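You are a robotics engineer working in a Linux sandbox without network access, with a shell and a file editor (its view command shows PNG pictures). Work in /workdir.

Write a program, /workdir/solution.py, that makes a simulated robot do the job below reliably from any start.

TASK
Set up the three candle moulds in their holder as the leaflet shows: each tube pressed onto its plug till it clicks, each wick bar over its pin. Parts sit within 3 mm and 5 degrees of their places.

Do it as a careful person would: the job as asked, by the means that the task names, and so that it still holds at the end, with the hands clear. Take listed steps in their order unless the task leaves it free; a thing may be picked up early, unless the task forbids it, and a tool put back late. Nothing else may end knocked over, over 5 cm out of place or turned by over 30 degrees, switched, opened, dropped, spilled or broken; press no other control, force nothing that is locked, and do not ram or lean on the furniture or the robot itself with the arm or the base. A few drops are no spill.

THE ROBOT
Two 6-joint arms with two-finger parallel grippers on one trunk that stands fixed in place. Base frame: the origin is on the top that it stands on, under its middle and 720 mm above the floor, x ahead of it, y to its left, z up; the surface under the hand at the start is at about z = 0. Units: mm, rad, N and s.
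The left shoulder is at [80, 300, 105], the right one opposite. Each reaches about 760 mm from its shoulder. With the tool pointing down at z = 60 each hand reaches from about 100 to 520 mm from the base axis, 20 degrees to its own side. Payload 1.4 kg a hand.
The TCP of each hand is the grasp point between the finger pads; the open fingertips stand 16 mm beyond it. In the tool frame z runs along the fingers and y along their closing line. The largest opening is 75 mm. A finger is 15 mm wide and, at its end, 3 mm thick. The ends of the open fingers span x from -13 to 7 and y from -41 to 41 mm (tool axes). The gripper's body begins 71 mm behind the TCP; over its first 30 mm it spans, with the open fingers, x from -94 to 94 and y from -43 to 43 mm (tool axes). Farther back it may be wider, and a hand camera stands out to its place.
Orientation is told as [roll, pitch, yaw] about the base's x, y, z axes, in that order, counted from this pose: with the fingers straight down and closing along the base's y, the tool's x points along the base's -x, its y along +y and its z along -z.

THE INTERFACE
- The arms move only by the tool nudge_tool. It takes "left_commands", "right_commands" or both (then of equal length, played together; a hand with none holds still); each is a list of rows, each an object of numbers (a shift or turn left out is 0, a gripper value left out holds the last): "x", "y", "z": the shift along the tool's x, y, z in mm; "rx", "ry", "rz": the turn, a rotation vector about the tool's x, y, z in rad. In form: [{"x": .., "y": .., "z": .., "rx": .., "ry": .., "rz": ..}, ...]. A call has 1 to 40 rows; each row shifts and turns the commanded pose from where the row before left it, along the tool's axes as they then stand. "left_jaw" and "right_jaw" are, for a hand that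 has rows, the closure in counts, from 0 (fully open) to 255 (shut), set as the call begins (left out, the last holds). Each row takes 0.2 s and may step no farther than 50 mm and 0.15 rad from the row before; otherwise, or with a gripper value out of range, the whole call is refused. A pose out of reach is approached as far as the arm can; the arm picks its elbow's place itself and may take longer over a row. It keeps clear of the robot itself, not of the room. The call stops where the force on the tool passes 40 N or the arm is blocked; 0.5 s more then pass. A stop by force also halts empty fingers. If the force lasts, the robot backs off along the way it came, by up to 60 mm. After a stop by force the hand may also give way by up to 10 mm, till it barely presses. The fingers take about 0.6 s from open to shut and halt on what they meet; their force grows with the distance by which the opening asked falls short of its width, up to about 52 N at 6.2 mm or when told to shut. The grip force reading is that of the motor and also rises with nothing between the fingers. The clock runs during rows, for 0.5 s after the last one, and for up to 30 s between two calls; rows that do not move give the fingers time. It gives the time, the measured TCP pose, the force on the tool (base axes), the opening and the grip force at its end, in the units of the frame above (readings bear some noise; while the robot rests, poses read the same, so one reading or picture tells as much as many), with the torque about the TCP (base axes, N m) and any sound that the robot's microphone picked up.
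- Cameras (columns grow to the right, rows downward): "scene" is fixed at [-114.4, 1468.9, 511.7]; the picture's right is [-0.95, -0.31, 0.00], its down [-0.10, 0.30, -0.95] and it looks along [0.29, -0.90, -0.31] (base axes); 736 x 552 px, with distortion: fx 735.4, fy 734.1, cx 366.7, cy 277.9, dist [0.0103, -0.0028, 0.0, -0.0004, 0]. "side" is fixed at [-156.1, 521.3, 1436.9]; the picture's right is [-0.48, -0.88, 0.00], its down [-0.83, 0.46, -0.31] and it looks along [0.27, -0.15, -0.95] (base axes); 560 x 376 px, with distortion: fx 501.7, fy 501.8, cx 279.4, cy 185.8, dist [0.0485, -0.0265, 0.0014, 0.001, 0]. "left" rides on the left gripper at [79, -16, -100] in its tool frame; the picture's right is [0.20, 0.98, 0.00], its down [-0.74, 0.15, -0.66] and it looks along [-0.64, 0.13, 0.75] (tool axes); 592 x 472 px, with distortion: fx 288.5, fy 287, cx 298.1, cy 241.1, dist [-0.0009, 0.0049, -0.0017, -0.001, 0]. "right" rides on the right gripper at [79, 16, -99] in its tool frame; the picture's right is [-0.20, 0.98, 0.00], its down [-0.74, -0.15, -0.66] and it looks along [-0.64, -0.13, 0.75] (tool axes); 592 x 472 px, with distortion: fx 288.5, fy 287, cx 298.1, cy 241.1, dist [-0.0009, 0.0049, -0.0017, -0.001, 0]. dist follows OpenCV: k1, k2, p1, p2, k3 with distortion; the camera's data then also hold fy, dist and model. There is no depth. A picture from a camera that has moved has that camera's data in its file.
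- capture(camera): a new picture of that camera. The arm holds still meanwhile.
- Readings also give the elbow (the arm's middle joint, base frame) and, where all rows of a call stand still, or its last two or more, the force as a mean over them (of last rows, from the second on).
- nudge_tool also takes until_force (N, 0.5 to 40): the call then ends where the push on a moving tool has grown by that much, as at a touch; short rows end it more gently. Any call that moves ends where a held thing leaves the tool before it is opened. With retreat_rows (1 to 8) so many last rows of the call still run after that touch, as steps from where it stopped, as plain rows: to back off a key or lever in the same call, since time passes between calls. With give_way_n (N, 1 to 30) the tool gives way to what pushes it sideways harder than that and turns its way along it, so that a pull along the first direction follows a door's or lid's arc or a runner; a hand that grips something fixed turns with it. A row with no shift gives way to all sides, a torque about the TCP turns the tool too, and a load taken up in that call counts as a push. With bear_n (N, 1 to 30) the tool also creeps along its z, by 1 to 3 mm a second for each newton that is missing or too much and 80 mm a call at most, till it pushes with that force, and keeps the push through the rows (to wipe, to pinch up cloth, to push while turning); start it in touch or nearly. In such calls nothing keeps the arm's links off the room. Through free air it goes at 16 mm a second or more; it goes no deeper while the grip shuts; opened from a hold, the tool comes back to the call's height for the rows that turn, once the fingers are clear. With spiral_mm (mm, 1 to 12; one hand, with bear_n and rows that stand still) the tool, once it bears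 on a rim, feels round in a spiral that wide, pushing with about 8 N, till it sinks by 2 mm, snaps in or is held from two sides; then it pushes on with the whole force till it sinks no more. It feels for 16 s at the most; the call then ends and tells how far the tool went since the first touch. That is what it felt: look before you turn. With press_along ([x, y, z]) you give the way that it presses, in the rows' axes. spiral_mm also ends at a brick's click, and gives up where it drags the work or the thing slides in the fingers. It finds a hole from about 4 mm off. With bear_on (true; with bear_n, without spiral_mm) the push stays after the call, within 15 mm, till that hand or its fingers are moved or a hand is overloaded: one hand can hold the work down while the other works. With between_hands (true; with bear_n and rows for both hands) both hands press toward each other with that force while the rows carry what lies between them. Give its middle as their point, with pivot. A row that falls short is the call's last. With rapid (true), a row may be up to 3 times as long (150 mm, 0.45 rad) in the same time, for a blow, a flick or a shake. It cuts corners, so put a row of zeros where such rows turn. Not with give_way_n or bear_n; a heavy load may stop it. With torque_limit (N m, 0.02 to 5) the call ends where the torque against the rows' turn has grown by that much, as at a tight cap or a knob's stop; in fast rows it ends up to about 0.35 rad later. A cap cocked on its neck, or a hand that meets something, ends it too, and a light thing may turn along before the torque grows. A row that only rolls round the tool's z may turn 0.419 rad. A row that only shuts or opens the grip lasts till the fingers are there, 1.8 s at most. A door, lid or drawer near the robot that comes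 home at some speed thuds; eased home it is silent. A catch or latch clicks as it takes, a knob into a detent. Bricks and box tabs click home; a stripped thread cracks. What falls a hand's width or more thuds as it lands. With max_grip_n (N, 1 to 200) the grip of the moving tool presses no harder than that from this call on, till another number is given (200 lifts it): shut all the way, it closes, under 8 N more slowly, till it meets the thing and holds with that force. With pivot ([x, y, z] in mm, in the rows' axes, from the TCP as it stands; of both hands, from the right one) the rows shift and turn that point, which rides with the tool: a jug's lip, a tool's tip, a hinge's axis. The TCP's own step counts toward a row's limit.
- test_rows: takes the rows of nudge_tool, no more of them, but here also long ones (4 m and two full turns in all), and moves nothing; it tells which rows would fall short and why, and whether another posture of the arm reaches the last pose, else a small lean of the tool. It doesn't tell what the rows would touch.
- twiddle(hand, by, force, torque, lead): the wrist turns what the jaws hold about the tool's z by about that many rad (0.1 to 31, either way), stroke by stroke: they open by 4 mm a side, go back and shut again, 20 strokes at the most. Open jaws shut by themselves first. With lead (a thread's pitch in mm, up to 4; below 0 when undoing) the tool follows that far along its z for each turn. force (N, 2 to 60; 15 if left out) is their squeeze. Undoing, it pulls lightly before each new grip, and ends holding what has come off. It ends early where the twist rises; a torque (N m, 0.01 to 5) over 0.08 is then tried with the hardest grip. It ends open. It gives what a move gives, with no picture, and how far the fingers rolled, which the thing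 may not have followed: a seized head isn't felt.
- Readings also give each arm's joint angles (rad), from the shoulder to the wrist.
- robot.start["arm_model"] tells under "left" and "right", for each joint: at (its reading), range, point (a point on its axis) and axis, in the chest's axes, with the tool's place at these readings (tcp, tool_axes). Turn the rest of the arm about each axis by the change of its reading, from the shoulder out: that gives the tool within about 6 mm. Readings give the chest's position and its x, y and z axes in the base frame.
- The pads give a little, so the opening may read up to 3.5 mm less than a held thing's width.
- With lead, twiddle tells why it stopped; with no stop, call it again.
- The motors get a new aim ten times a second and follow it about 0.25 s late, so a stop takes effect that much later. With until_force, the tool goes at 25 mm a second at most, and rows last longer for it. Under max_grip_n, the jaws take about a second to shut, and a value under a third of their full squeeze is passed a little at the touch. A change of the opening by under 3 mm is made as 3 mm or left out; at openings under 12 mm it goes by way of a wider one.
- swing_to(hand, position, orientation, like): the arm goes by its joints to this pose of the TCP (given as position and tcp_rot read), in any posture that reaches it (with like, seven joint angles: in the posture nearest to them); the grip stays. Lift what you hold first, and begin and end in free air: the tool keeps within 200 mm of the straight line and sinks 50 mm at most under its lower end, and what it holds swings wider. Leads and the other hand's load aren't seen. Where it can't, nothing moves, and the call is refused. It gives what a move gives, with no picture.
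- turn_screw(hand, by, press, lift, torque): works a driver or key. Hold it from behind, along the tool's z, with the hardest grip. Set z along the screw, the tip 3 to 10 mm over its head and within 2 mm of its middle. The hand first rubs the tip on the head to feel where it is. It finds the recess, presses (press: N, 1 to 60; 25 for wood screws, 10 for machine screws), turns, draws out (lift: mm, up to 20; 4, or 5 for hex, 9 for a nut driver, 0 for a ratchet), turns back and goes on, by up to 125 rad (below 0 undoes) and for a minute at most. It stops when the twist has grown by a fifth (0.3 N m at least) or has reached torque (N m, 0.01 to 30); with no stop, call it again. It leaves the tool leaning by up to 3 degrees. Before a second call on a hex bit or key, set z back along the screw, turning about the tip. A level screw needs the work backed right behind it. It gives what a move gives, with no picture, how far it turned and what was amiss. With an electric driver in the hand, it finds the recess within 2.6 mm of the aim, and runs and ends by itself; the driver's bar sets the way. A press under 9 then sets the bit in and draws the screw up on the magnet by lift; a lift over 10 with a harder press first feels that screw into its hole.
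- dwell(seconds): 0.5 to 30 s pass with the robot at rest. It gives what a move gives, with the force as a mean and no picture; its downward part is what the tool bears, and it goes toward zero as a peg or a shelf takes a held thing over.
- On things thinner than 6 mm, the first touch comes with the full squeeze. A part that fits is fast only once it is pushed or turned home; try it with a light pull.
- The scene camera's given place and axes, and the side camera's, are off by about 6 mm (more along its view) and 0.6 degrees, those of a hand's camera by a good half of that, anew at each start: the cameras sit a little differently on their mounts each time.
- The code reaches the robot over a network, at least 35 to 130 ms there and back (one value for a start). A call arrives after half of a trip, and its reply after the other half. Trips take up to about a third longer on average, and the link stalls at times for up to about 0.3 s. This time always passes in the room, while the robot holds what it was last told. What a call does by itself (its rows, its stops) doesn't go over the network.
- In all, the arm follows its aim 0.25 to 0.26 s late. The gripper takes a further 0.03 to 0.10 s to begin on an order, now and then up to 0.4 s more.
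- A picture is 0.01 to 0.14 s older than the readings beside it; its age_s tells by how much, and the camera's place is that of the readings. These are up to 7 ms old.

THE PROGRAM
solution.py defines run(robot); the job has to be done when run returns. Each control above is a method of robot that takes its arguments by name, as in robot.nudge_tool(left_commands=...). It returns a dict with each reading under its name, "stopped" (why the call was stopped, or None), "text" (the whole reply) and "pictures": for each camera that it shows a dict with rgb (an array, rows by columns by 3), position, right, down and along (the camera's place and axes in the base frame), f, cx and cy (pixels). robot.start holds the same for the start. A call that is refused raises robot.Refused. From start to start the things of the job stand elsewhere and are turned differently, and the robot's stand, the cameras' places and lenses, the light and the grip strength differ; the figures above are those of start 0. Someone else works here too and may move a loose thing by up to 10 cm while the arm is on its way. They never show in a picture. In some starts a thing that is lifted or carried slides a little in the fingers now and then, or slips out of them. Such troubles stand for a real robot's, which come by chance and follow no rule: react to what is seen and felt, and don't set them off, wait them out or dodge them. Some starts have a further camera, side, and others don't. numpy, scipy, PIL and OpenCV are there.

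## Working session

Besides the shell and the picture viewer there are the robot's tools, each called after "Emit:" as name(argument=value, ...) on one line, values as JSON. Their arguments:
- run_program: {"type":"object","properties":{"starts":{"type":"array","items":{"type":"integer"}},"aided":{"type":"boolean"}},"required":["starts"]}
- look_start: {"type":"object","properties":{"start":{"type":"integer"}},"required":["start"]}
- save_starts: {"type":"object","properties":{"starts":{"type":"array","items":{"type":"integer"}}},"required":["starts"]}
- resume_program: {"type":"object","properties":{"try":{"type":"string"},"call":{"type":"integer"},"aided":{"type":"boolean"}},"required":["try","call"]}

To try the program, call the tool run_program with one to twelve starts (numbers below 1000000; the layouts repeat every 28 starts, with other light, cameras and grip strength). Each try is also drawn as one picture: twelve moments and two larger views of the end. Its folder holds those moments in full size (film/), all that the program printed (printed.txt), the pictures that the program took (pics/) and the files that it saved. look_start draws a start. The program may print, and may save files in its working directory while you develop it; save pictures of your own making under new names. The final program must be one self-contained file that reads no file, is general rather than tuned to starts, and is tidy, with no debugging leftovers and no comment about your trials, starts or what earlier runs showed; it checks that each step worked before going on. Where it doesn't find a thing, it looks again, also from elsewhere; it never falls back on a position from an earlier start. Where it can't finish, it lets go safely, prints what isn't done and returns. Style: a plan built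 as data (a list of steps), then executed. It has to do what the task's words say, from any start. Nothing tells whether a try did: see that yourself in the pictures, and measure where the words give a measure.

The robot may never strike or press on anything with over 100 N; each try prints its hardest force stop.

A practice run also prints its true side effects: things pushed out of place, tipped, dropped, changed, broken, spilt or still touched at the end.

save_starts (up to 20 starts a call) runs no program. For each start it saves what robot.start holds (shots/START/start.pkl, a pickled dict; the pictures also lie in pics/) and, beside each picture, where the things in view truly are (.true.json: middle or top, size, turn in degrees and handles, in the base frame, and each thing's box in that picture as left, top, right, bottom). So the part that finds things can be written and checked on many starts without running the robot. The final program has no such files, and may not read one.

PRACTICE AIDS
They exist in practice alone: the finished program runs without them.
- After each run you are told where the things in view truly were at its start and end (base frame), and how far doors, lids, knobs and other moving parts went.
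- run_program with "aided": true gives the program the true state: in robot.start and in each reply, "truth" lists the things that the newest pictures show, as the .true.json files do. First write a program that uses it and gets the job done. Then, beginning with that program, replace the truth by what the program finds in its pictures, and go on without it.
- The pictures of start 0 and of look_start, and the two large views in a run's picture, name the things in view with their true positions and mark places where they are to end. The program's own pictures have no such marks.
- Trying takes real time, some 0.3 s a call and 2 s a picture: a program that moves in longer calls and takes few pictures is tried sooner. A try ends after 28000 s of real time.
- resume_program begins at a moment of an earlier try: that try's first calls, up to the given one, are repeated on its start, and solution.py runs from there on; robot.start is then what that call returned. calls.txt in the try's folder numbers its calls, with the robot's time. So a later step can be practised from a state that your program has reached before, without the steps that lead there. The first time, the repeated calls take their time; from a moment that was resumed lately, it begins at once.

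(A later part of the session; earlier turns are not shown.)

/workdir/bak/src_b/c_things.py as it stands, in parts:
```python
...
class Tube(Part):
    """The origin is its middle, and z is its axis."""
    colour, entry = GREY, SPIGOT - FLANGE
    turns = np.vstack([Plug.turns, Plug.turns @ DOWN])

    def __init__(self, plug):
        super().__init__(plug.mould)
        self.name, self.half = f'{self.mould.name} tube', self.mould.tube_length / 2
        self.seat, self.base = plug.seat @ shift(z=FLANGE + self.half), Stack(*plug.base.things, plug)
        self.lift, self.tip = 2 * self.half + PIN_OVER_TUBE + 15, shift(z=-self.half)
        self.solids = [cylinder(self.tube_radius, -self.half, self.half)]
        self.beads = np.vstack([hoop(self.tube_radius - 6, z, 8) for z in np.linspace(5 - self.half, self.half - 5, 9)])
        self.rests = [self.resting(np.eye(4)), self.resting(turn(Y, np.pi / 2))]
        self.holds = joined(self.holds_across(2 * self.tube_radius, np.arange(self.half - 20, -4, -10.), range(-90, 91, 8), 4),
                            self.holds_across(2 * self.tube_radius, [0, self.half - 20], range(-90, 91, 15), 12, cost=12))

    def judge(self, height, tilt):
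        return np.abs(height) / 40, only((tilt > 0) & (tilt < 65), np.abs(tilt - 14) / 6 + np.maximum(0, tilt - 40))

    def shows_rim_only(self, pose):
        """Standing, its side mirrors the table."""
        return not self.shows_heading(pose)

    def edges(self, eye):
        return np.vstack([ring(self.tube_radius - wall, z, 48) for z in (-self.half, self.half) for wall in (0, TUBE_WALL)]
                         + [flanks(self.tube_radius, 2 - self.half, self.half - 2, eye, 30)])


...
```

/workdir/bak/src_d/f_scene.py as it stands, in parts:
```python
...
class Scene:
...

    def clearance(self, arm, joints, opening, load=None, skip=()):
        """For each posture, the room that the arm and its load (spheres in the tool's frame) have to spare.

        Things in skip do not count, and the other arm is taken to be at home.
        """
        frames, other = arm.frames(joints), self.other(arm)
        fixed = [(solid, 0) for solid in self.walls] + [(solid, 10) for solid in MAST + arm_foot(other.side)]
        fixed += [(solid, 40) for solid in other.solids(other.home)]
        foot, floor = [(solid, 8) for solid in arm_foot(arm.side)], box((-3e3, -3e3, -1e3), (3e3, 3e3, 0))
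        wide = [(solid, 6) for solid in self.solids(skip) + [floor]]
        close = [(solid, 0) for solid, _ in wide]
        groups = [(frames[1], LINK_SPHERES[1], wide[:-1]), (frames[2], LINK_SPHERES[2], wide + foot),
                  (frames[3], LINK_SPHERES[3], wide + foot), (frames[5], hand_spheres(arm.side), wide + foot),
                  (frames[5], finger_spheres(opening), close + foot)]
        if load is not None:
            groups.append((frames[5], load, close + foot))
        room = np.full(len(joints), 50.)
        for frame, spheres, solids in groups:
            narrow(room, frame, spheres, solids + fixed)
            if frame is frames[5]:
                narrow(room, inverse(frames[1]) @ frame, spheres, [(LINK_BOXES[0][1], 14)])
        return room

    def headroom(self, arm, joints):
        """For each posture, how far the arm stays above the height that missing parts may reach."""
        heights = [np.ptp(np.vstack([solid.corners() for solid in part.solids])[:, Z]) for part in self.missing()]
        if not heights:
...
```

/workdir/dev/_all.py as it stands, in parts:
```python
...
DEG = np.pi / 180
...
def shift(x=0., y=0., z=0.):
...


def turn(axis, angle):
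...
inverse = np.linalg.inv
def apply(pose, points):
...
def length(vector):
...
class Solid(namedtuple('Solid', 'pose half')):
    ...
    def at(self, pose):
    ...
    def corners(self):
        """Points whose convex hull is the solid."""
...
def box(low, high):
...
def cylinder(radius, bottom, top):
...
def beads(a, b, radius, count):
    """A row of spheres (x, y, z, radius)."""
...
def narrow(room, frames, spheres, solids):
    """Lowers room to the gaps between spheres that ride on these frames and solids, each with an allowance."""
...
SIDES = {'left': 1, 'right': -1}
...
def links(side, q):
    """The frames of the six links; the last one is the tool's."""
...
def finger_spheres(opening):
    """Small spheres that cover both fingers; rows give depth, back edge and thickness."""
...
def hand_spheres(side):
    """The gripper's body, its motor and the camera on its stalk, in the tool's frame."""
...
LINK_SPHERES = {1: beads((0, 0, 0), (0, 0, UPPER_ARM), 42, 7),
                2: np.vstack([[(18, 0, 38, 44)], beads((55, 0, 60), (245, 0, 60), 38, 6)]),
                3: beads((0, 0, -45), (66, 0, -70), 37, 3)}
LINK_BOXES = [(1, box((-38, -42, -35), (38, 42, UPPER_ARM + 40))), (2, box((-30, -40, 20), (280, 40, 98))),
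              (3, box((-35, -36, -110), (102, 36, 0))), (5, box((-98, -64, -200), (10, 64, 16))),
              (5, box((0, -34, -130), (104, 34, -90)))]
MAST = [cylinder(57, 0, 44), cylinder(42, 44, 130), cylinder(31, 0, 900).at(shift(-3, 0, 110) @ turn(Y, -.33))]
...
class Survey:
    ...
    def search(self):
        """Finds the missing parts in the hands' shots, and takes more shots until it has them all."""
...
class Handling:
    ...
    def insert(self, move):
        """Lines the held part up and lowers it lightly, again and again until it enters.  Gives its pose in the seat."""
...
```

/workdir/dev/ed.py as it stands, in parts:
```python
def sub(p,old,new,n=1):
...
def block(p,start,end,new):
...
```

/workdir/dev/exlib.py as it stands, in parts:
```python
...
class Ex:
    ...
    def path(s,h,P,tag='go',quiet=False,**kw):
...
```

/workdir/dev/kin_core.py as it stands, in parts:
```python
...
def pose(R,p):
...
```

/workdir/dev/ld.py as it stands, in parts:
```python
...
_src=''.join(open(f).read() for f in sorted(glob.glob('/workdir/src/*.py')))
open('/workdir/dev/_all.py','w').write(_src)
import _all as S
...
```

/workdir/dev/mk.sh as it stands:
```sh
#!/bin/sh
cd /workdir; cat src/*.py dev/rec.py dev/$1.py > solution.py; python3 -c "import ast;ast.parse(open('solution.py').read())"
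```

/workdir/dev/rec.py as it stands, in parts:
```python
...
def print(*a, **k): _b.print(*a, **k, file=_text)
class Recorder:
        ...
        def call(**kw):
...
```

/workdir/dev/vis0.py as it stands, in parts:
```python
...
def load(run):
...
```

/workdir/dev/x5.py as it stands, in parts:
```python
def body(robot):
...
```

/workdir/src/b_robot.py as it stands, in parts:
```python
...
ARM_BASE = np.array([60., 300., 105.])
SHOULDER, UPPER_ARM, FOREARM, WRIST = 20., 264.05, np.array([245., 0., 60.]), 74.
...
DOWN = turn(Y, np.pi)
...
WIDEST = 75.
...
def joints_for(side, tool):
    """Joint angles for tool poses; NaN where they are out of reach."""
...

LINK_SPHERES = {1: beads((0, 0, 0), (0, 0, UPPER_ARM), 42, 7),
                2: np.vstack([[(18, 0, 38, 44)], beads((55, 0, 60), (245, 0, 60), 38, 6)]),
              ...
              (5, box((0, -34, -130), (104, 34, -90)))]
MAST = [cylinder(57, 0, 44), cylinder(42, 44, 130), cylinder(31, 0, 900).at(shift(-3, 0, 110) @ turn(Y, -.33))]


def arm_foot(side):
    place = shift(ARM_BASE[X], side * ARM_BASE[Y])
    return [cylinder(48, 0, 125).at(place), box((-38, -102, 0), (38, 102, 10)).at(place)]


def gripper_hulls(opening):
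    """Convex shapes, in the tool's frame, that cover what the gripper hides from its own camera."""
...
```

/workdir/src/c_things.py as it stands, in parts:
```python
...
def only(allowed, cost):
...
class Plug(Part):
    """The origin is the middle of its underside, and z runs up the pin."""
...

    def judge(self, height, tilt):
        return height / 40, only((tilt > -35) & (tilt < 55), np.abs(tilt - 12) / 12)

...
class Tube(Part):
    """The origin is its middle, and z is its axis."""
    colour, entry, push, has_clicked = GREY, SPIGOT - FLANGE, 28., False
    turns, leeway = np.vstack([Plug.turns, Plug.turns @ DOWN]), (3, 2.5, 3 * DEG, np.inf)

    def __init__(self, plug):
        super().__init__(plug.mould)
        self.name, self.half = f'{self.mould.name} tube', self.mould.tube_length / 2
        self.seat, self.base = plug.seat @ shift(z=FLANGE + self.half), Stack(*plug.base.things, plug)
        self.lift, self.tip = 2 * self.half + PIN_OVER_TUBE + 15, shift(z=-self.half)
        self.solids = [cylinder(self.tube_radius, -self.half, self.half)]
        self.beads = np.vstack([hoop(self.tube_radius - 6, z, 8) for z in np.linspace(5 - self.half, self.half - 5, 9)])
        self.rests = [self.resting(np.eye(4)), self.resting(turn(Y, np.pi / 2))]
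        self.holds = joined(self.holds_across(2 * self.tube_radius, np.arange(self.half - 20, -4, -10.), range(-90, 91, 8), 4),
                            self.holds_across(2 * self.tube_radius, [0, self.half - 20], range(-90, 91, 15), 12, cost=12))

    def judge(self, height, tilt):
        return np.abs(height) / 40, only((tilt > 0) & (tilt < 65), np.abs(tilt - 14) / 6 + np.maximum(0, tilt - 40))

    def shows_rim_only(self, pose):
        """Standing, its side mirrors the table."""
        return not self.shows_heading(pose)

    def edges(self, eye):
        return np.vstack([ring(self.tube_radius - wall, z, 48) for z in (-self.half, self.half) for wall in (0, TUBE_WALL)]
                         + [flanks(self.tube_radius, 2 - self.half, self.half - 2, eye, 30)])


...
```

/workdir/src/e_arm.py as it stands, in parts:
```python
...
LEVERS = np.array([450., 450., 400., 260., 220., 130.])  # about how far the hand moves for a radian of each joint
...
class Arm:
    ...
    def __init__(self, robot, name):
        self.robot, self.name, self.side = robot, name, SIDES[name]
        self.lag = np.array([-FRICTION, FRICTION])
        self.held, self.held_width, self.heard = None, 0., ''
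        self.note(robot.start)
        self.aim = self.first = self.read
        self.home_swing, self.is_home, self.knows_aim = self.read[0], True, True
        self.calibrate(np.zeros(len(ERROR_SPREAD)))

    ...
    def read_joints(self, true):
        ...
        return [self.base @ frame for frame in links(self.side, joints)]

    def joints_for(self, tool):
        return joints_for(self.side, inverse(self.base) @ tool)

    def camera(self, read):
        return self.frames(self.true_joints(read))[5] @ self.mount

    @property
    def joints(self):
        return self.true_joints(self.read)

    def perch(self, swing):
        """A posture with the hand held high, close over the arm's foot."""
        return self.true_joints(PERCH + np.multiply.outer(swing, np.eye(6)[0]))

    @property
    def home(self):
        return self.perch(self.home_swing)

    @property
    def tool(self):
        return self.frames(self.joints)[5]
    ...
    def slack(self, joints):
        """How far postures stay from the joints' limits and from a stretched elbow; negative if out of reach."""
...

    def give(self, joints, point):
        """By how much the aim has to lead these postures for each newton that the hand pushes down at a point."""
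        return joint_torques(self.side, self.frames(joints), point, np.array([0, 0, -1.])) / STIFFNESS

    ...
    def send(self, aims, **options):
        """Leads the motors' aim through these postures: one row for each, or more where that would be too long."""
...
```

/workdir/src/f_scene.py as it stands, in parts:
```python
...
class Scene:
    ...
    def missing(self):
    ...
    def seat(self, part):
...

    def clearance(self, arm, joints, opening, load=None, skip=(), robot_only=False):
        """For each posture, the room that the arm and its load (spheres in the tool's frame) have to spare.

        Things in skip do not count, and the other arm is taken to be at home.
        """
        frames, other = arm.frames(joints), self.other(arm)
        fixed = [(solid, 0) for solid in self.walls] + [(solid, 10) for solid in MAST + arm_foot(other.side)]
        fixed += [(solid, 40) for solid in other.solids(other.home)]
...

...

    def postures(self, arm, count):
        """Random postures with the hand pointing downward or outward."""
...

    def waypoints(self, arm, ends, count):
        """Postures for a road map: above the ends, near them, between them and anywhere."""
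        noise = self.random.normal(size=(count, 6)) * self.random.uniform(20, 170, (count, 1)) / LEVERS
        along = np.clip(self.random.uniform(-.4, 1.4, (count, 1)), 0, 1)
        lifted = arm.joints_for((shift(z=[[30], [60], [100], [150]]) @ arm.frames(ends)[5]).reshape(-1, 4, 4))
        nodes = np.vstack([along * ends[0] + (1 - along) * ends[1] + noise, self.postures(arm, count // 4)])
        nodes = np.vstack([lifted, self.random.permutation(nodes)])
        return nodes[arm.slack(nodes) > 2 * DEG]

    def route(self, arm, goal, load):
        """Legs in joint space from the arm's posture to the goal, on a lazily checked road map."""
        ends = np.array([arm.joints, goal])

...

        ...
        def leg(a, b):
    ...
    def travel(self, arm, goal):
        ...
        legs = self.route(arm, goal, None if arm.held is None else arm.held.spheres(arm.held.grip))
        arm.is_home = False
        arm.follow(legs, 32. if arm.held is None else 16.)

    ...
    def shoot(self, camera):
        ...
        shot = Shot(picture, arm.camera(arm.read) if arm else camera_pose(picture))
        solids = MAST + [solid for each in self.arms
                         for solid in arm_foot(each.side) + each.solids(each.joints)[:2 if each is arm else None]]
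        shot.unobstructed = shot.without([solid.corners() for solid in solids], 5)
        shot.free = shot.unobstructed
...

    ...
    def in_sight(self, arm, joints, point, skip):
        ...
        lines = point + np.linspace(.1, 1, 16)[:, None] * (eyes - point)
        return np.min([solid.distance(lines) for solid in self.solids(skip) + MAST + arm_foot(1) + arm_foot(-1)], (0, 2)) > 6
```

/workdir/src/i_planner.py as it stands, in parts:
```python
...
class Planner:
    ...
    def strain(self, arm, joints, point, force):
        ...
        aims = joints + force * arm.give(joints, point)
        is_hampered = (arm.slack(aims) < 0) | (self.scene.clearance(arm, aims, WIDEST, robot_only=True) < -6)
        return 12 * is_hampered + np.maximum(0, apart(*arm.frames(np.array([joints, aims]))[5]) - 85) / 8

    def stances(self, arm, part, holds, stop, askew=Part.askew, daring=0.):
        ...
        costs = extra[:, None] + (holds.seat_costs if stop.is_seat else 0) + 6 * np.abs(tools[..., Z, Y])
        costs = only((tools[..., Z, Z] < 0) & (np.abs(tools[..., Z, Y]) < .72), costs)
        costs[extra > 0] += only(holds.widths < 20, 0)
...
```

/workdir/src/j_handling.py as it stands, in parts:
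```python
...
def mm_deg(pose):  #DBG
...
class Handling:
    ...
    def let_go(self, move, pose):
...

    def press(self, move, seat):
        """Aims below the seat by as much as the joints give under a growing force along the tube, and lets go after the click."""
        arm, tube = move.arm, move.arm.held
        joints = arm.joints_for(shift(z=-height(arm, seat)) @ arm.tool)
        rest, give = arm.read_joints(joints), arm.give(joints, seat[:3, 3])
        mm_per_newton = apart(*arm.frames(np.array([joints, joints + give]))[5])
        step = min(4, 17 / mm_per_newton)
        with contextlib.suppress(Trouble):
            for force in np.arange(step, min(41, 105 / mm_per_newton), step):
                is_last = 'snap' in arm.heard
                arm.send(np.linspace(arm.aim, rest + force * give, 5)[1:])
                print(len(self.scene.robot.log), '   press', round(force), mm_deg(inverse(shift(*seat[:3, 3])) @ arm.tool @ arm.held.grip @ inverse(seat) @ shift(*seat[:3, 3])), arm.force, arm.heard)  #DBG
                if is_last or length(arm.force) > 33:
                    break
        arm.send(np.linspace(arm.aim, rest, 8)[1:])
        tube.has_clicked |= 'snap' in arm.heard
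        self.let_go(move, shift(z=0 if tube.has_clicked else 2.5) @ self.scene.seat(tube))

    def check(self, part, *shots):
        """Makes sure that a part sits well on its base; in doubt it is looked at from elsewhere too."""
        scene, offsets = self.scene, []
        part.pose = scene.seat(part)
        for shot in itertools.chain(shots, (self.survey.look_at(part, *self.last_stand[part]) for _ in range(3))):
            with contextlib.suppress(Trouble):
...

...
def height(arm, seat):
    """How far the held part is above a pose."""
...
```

```bash
cd /workdir && cat > /tmp/b.py <<'E'
import sys,re;sys.path.insert(0,'dev')
from ld import *
D=pickle.load(open('runs/021_start26/body.pkl','rb'))+pickle.load(open('runs/022_start26/body.pkl','rb'))
B=[];F=[]
for name,way,text in D:
    m=re.search(r'\(row (\d+): ([^;]*)',text)
    if m and 'body' in m[2]: B.append((SIDES[name],way[int(m[1])-1]));F+=[(SIDES[name],q) for q in way[11:int(m[1])-1:4]]
    elif not m: F+=[(SIDES[name],q) for q in way[12::4]]
B.append((1,np.array([69.94,-25.93,137.84,65.61,87.07,-51.46])*DEG))
def rooms(L,foot,ua,hand=None):
    out=[]
    for side in (1,-1):
        q=np.array([x for s,x in L if s==side]);fr=links(side,q);room=np.full(len(q),60.)
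        feet=[(s.at(shift(60,y)),a) for y in (300,-300) for s,a in foot]
        fixed=[(s,10) for s in MAST]
        for k,sp in ((1,LINK_SPHERES[1]),(2,LINK_SPHERES[2]),(3,LINK_SPHERES[3]),(5,hand_spheres(side)),(5,finger_spheres(75))):
            narrow(room,fr[k],sp,fixed+(feet if k>1 else [])+([(MAST[-1],25)] if k<3 else []))
            if k==5: narrow(room,inverse(fr[1])@fr[5],sp,[(LINK_BOXES[0][1],ua)])
        low=np.min([(apply(fr[5],sp[:,:3])[...,2]-sp[:,3]).min(1) for sp in (hand_spheres(side),finger_spheres(75))],0)
        out.append(np.c_[room,q/DEG][low>0])
    return np.vstack(out)
base=[(cylinder(48,0,125),8),(box((-38,-102,0),(38,102,10)),8)]
for nm,foot,ua in [('now',base,14),('up20',base,20),('box40',base+[(box((-38,-85,0),(38,85,40)),8)],14),('box60',base+[(box((-38,-75,0),(38,75,60)),8)],14),('cyl60',[(cylinder(60,0,150),8),(box((-38,-102,0),(38,102,25)),8)],14),('cyl70',[(cylinder(70,0,140),8),(box((-38,-102,0),(38,102,25)),8)],14)]:
    b=rooms(B,foot,ua);f=rooms(F,foot,ua)
    print(nm,len(b),'boundary',np.percentile(b[:,0],[10,50,90,97,100]),(b[:,0]>3).sum(),'free flagged',(f[:,0]<0).mean().round(3),(f[:,0]<-10).mean().round(3))
    if nm in('now','cyl60'): print(b[np.argsort(-b[:,0])[:8]])
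E
python3 /tmp/b.py
```

```text
now 418 boundary [-27.75 -17.01  -1.19   8.19  24.17] 25 free flagged 0.148 0.065
[[ 24.17 103.46 -31.17 152.16  25.09 159.74  27.42]
 [ 22.16  56.23 -27.53 150.    43.47 132.09  50.86]
 [ 20.09 -54.38 -22.19 146.12  52.81  38.87 -74.17]
 [ 14.2   27.54 -26.16 157.25  13.95  36.11 -16.52]
 [ 12.79  81.28 -58.06 165.3    7.74  80.4  -23.68]
 [ 12.24 -60.9  -40.52 164.09  31.85 147.79  90.52]
 [ 11.48 170.    -9.22 125.    65.35  83.16 -10.47]
 [ 11.32 -43.61 -17.89 162.62  30.87 152.39 -54.61]]
up20 418 boundary [-29.63 -18.64  -3.7    5.4   24.17] 19 free flagged 0.167 0.087
box40 418 boundary [-27.75 -17.1   -1.19   6.05  22.12] 24 free flagged 0.148 0.065
box60 418 boundary [-27.75 -17.01  -2.58   6.25  24.17] 22 free flagged 0.148 0.065
cyl60 418 boundary [-27.94 -17.28  -2.     6.25  17.59] 23 free flagged 0.15 0.068
[[ 17.59 103.46 -31.17 152.16  25.09 159.74  27.42]
 [ 11.48 170.    -9.22 125.    65.35  83.16 -10.47]
 [ 10.6   27.54 -26.16 157.25  13.95  36.11 -16.52]
 [ 10.15  69.94 -25.93 137.84  65.61  87.07 -51.46]
 [  9.59 126.7  -13.85  55.37  44.08 117.35  51.49]
 [  9.34 -43.61 -17.89 162.62  30.87 152.39 -54.61]
 [  8.85  56.23 -27.53 150.    43.47 132.09  50.86]
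 [  8.29 -60.9  -40.52 164.09  31.85 147.79  90.52]]
cyl70 418 boundary [-28.31 -18.23  -2.57   4.97  17.59] 20 free flagged 0.155 0.072
```

```bash
cd /workdir && cat > /tmp/e.py <<'E'
import sys;sys.path.insert(0,'/workdir/dev')
from ed import *
block('b_robot.py','LINK_SPHERES = {','LINK_BOXES','''def arm_spheres(side, opening):
    """Links, each with spheres that cover it; the fingers come last."""
    return [(1, beads((0, 0, 0), (0, 0, UPPER_ARM), 42, 7)),
            (2, np.vstack([[(18, 0, 38, 44)], beads((55, 0, 60), (245, 0, 60), 38, 6)])),
            (3, beads((0, 0, -45), (66, 0, -70), 37, 3)), (5, hand_spheres(side)), (5, finger_spheres(opening))]


''')
sub('b_robot.py','''def arm_foot(side):
    place = shift(ARM_BASE[X], side * ARM_BASE[Y])
    return [cylinder(48, 0, 125).at(place), box((-38, -102, 0), (38, 102, 10)).at(place)]


''','''''')
sub('b_robot.py','''turn(Y, -.33))]

''','''turn(Y, -.33))]
FEET = [solid.at(shift(ARM_BASE[X], side * ARM_BASE[Y])) for side in SIDES.values()
        for solid in (cylinder(48, 0, 125), box((-38, -102, 0), (38, 102, 10)))]
FLOOR = box((-3e3, -3e3, -1e3), (3e3, 3e3, 0))

''')
sub('e_arm.py','''    def give(self''','''    def body_room(self, joints, opening):
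        """For each posture, how far the robot, going by its readings, is from refusing it as too close to its body."""
        frames, room = links(self.side, self.read_joints(joints)), np.full(len(joints), 50.)
        for link, spheres in arm_spheres(self.side, opening):
            narrow(room, frames[link], spheres, [(solid, 25 if link < 3 else 10) for solid in MAST]
                   + [(solid, 14) for solid in FEET if link > 1])
            if link == 5:
                narrow(room, inverse(frames[1]) @ frames[5], spheres, [(LINK_BOXES[0][1], 18)])
        return room

    def give(self''')
block('f_scene.py','    def clearance(','    def postures(','''    def clearance(self, arm, joints, opening, load=None, skip=()):
        """For each posture, the room that the arm and its load (spheres in the tool's frame) have to spare.

        Things in skip do not count, and the other arm is taken to be at home.
        """
        frames, other, room = arm.frames(joints), self.other(arm), arm.body_room(joints, opening)
        bounds = [(solid, 0) for solid in self.walls] + [(solid, 40) for solid in other.solids(other.home)]
        groups = list(zip(arm_spheres(arm.side, opening), (6, 6, 6, 6, 0)))
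        if load is not None:
            groups.append(((5, load), 0))
            narrow(room, inverse(frames[1]) @ frames[5], load, [(LINK_BOXES[0][1], 14)])
        for (link, spheres), allowance in groups:
            solids = self.solids(skip) + MAST + (FEET + [FLOOR]) * (link > 1)
            narrow(room, frames[link], spheres, [(solid, allowance) for solid in solids] + bounds)
        return room

    def headroom(self, arm, joints):
        """For each posture, how far the arm stays above the height that missing parts may reach."""
        heights = [np.ptp(np.vstack([solid.corners() for solid in part.solids])[:, Z]) for part in self.missing()]
        if not heights:
            return np.full(len(joints), 1e3)
        frames = arm.frames(joints)
        return np.min([(apply(frames[link], spheres[:, :3])[..., Z] - spheres[:, 3]).min(1)
                       for link, spheres in arm_spheres(arm.side, WIDEST)[1:]], 0) - max(heights) - 8

''')
block('f_scene.py','    def waypoints(','    def route(','''    def waypoints(self, arm, ends, count):
        """Postures for a road map: the latest stops, perches, and others above the ends, near them, between them and anywhere."""
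        noise = self.random.normal(size=(count, 6)) * self.random.uniform(20, 170, (count, 1)) / LEVERS
        along = np.clip(self.random.uniform(-.4, 1.4, (count, 1)), 0, 1)
        lifted = arm.joints_for((shift(z=[[30], [60], [100], [150]]) @ arm.frames(ends)[5]).reshape(-1, 4, 4))
        swung = np.vstack([np.vstack([ends, lifted[4:6]]) + swing * DEG * np.eye(6)[0] for swing in (-25, 25)])
        nodes = np.vstack([along * ends[0] + (1 - along) * ends[1] + noise, self.postures(arm, count // 4)])
        nodes = np.vstack([*arm.trail[-12:], arm.perch(np.arange(-60, 171, 28) * DEG), lifted, swung, self.random.permutation(nodes)])
        return nodes[arm.slack(nodes) > 2 * DEG]

''')
sub('f_scene.py','''        arm.is_home = False
''','''        arm.is_home, arm.trail = False, arm.trail + [leg[0] for leg in legs]
''')
sub('e_arm.py','''        self.held, self.held_width, self.heard = None, 0., \'\'
''','''        self.held, self.held_width, self.heard, self.trail = None, 0., \'\', []
''')
sub('f_scene.py','''        solids = MAST + [solid for each in self.arms
                         for solid in arm_foot(each.side) + each.solids(each.joints)[:2 if each is arm else None]]
''','''        solids = MAST + FEET + [solid for each in self.arms for solid in each.solids(each.joints)[:2 if each is arm else None]]
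''')
for f in ('f_scene.py','h_survey.py','i_planner.py'): sub(f,'MAST + arm_foot(1) + arm_foot(-1)','MAST + FEET')
sub('i_planner.py','(self.scene.clearance(arm, aims, WIDEST, robot_only=True) < -6)','(arm.body_room(aims, WIDEST) < -8)')
sub('i_planner.py','''        costs = only((tools[..., Z, Z] < 0)''','''        costs = costs + 10 * (stop.pose[X, 3] < 0 and arm.side * stop.pose[Y, 3] < 0)  # reaching round behind the mast
        costs = only((tools[..., Z, Z] < 0)''')
block('j_handling.py','    def press(','    def check(','''    def press(self, move, seat):
        """Aims below the seat by as much as the joints give under a growing force along the tube, and lets go after the click.

        An arm that ends a call far behind its aim counts as blocked, so the firmest pushes are eased within their call.
        """
        arm, tube = move.arm, move.arm.held
        joints = arm.joints_for(shift(z=-height(arm, seat)) @ arm.tool)
        rest, give = arm.read_joints(joints), arm.give(joints, seat[:3, 3])
        lasting = 0
        with contextlib.suppress(Trouble):
            for force in np.arange(4, min(37, .38 / length(give)), 4):
                is_last, before, lasting = 'snap' in arm.heard, lasting, min(force, .2 / length(give))
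                forces = np.r_[np.arange(before + 1.5, force, 1.5), force, np.arange(force, lasting, -1.5).repeat(1 + (force > lasting))[:3],
                               np.arange(force - 3, lasting, -1.5), lasting]
                arm.send(rest + np.outer(forces, give))
                print(len(self.scene.robot.log), '   press', round(force), mm_deg(inverse(shift(*seat[:3, 3])) @ arm.tool @ arm.held.grip @ inverse(seat) @ shift(*seat[:3, 3])), arm.force, arm.heard)  #DBG
                if is_last or length(arm.force) > 33:
                    break
        arm.send(np.linspace(arm.aim, rest, 8)[1:])
        tube.has_clicked |= 'snap' in arm.heard
        self.let_go(move, shift(z=0 if tube.has_clicked else 2.5) @ self.scene.seat(tube))

''')
sub('j_handling.py','''                forces = np.r_[np.arange(before + 1.5, force, 1.5), force, np.arange(force, lasting, -1.5).repeat(1 + (force > lasting))[:3],
                               np.arange(force - 3, lasting, -1.5), lasting]
''','''                forces = np.r_[np.arange(before + 1.5, force, 1.5), [force] * 2, np.arange(force, lasting, -2), lasting]
''')
sub('c_things.py','''    turns, leeway = np.vstack([Plug.turns, Plug.turns @ DOWN]), (3, 2.5, 3 * DEG, np.inf)
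''','''    turns = np.vstack([Plug.turns, Plug.turns @ DOWN])
''')
sub('c_things.py','''    def judge(self, height, tilt):
        return np.abs(height) / 40''','''    @property
    def leeway(self):
        """Before its click a tube stands about 2.4 mm too high."""
        return 3, 2.5 if self.has_clicked else 1., 3 * DEG, np.inf

    def judge(self, height, tilt):
        return np.abs(height) / 40''')
E
python3 /tmp/e.py; grep -n "arm_foot\|LINK_SPHERES\|robot_only" src/*.py; OMP_NUM_THREADS=1 timeout 560 python3 dev/p1.py
```

```text
0 (12s, 13) 
1 (16s, 14) ASIDE long bar inf c15 lw14t20
2 (12s, 13) slim tube[102. 128.] c49 lw36t-60>lw36t30
3 (27s, 13) slim tube[ 118. -138.] c64 rw36t-90>rw36t54
4 (10s, 12) slim tube[399. 119.] c61 rw36t-60>lw36t38
5 (10s, 12) 
6 (8s, 12) 
7 (13s, 13) slim tube[125. 203.] c51 lw36t75>lw36t30
9 (19s, 15) 
10 (8s, 12) 
11 (18s, 13) ASIDE middle bar inf c13 lw14t10
12 (14s, 14) ASIDE long bar inf c14 lw14t10
13 (16s, 14) 
14 (8s, 12) 
15 (9s, 13) 
16 (7s, 11) stout tube[316. 275.] c24 lw56t46
17 (8s, 12) 
18 (13s, 14) stout plug[746. -38.] c46 rw3t80>lw3t10 | slim tube[ 207. -205.] c49 rw36t-50>lw36t46
19 (8s, 11) 
20 (9s, 12) 
21 (10s, 12) 
22 (10s, 12) 
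23 (10s, 12) 
24 (24s, 13) ASIDE long bar inf c14 lw14t15 | stout tube[142. 113.] c36 lw56t86>lw56t-42>lw56t22
25 (9s, 12) 
26 (13s, 13) 
27 (13s, 13) 
36 (12s, 13) slim tube[114. -79.] c46 lw36t-58>rw36t46 | long bar[  31. -152.] c27 rw14t10*
```

```bash
cd /workdir && grep -n -B8 -A5 "Trouble" runs/023_start{25,29,31}/dbg.txt | cut -c1-190; grep -c "held slid" runs/023*/dbg.txt; grep -B1 "held slid" runs/023*/dbg.txt | cut -c1-150
```

```text
runs/023_start25/dbg.txt-50-    see slim plug 0.93 15.3 [ 0.47 -0.2   1.46 -3.14  1.13 -0.  ]
runs/023_start25/dbg.txt-51-  check slim plug [ 0.19 -0.47  1.46 -1.42  3.02 -0.01]
runs/023_start25/dbg.txt-52-    see holder 1.0 8.5 [-0.84  0.68 -0.37 -0.05  0.28 -0.02]
runs/023_start25/dbg.txt-53-    see slim plug 0.88 12.6 [-0.25 -0.54  2.47 -3.43  1.69  0.  ]
runs/023_start25/dbg.txt-54-  check slim plug [-0.57 -0.2   2.46 -1.23  3.62 -0.02]
runs/023_start25/dbg.txt-55-    see holder 0.91 8.3 [-0.3   2.27 -0.57 -0.14  0.2   0.01]
runs/023_start25/dbg.txt-56-    see slim plug 0.88 14.8 [ 0.3   0.27  1.58 -2.47  1.67  0.  ]
runs/023_start25/dbg.txt-57-  check slim plug [ 0.4  -0.02  1.58 -0.56  2.93 -0.  ]
runs/023_start25/dbg.txt:58:142 Trouble in the step "put the slim plug into its pocket": the slim plug does not sit as it should
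runs/023_start25/dbg.txt-59-142 move slim plug left w 3.0 hold [  0.   0. 112.] 20 from [468.25 212.65  16.02] to [468.24 212.93  14.  ] True (14, 14)
runs/023_start25/dbg.txt-60-    see slim plug 0.95 15.8 [-0.3   0.44  0.06  0.25  0.29 -0.  ]
runs/023_start25/dbg.txt-61-    see slim plug 0.93 16.1 [ 0.4   2.36  0.03  0.05  0.11 -0.  ]
runs/023_start25/dbg.txt-62-    opening 2.0 grip 53.1
runs/023_start25/dbg.txt-63-    held slim plug 0.87 14.3 [ 1.26  0.25  0.35  0.05 -1.1  -0.01]
--
runs/023_start29/dbg.txt-1-    inspect long bar [('long bar', 0.93), ('middle bar', 0.8), ('short bar', 0.74)] [-0.28 -1.67]
runs/023_start29/dbg.txt-2-60 move long bar left w 14.0 hold [-3.42  0.   24.4 ] 20 from [566.45 197.91   0.  ] to [140.  40.   0.] False (14, 14)
runs/023_start29/dbg.txt-3-    see long bar 0.34 -6.6 [-8.72 42.34  0.46  1.05  0.05  3.05]
runs/023_start29/dbg.txt:4:66 Trouble in the step "keep the long bar within reach": the long bar is not seen where it should be
runs/023_start29/dbg.txt-5-    inspect stout plug [('stout plug', 0.93), ('middle plug', 0.64), ('slim plug', 0.5)] [-0.38 -0.8 ]
runs/023_start29/dbg.txt-6-69 move stout plug right w 3.0 hold [ 0.  0. 52.] 10 from [423.48 -30.67   0.  ] to [310.36  52.08  14.  ] True (12, 12)
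runs/023_start29/dbg.txt-7-    see stout plug 0.93 18.0 [ 1.67 -2.34 -0.15 -0.23 -0.   -0.  ]
runs/023_start29/dbg.txt-8-    see stout plug 0.86 16.9 [-0.5   0.11  0.32  0.05  0.05 -0.  ]
runs/023_start29/dbg.txt-9-    opening 2.4 grip 53.0
--
runs/023_start31/dbg.txt-181-403    tap [0 0] [-0.68 -0.42 18.78] entry 24.0 [2.7 2.1 1.5]
runs/023_start31/dbg.txt-182-    down [-0.87 -0.39  1.46] [3.3 2.9 1.8]
runs/023_start31/dbg.txt-183-    see stout tube 0.94 21.6 [-0.57 -0.87  1.13  0.05  0.28 -0.  ]
runs/023_start31/dbg.txt-184-    see long bar 0.94 9.8 [ 0.   -0.47  0.32  0.54 -0.35 -0.04]
runs/023_start31/dbg.txt-185-  check long bar [ 0.   -0.47  0.32  0.54 -0.35 -0.04]
runs/023_start31/dbg.txt-186-    inspect middle bar [('middle bar', 0.89), ('short bar', 0.71)] [1.72 1.29]
runs/023_start31/dbg.txt-187-411 move middle bar left w 64.0 hold [-0.   -5.74 20.19] 35 from [370.66 114.77   0.  ] to [396.49 -31.64 123.  ] True (18, 18)
runs/023_start31/dbg.txt-188-    see middle bar 0.08 -9.4 [-5.23 -5.76 -1.6   0.01 -0.01 -2.91]
runs/023_start31/dbg.txt:189:417 Trouble in the step "lay the middle bar over its pin": the middle bar is not seen where it should be
runs/023_start31/dbg.txt-190-    inspect middle bar [('middle bar', 0.94), ('short bar', 0.82)] [-0.16 -0.3 ]
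runs/023_start31/dbg.txt-191-419 move middle bar left w 14.0 hold [-5.74  0.   23.19] 35 from [328.57  58.69   0.  ] to [396.49 -31.64 123.  ] True (19, 19)
runs/023_start31/dbg.txt-192-    see middle bar 0.95 10.4 [-0.38  0.2   0.01  0.07  0.13 -0.22]
runs/023_start31/dbg.txt-193-    see middle bar 0.94 10.9 [-0.6  -1.41  0.06 -0.07  0.17 -0.33]
runs/023_start31/dbg.txt-194-    opening 13.1 grip 55.9
runs/023_start25/dbg.txt:2
runs/023_start26/dbg.txt:0
runs/023_start27/dbg.txt:0
runs/023_start28/dbg.txt:0
runs/023_start29/dbg.txt:0
runs/023_start30/dbg.txt:0
runs/023_start31/dbg.txt:0
runs/023_start32/dbg.txt:1
runs/023_start33/dbg.txt:1
runs/023_start34/dbg.txt:3
runs/023_start35/dbg.txt:0
runs/023_start37/dbg.txt:0
runs/023_start25/dbg.txt-    held middle tube 0.72 13.8 [-0.23 -0.04 -0.1   0.09 -0.03  0.1 ]
runs/023_start25/dbg.txt:    held slid 0.83 18.3 [-0.5  -0.03  0.12  0.11 -0.03  0.11]
--
runs/023_start25/dbg.txt-    held slim tube 0.59 2.5 [ 5.58 -0.08 -0.53  0.54 -0.   -0.42]
runs/023_start25/dbg.txt:    held slid 0.98 9.4 [15.36 -0.24 12.42  0.54 -0.11 -0.42]
--
runs/023_start32/dbg.txt-    held slim tube 0.81 6.8 [ 3.96 -0.09  4.6   0.42 -1.82 -0.33]
runs/023_start32/dbg.txt:    held slid 0.94 9.8 [ 2.09  0.    3.66  0.53 -0.59 -0.43]
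--
runs/023_start33/dbg.txt-    held slim plug 0.62 3.3 [ 0.93  0.06 -1.28  0.16 -0.82 -0.18]
runs/023_start33/dbg.txt:    held slid 0.8 6.3 [ 2.11 -0.3  -2.38 -0.06 -1.99 -0.07]
--
runs/023_start34/dbg.txt-    held middle plug 0.77 11.5 [-0.38 -0.02  0.3   0.    0.41 -0.  ]
runs/023_start34/dbg.txt:    held slid 0.87 14.6 [ 0.29  0.07  0.08  0.07 -0.17 -0.04]
--
runs/023_start34/dbg.txt-    held middle tube 0.59 3.5 [ 0.62  0.09 -0.74  0.14 -0.05 -0.12]
runs/023_start34/dbg.txt:    held slid 0.91 13.4 [20.46 -0.04 25.12  0.18 -0.67 -0.14]
--
runs/023_start34/dbg.txt-    held slim tube 0.62 3.8 [-0.76  0.05 -2.58 -0.07  0.21  0.05]
runs/023_start34/dbg.txt:    held slid 0.95 9.5 [10.32  0.02 11.9  -0.09  0.17  0.08]
```

```bash
cd /workdir && dev/mk.sh x3
```

```text
(no output)
```

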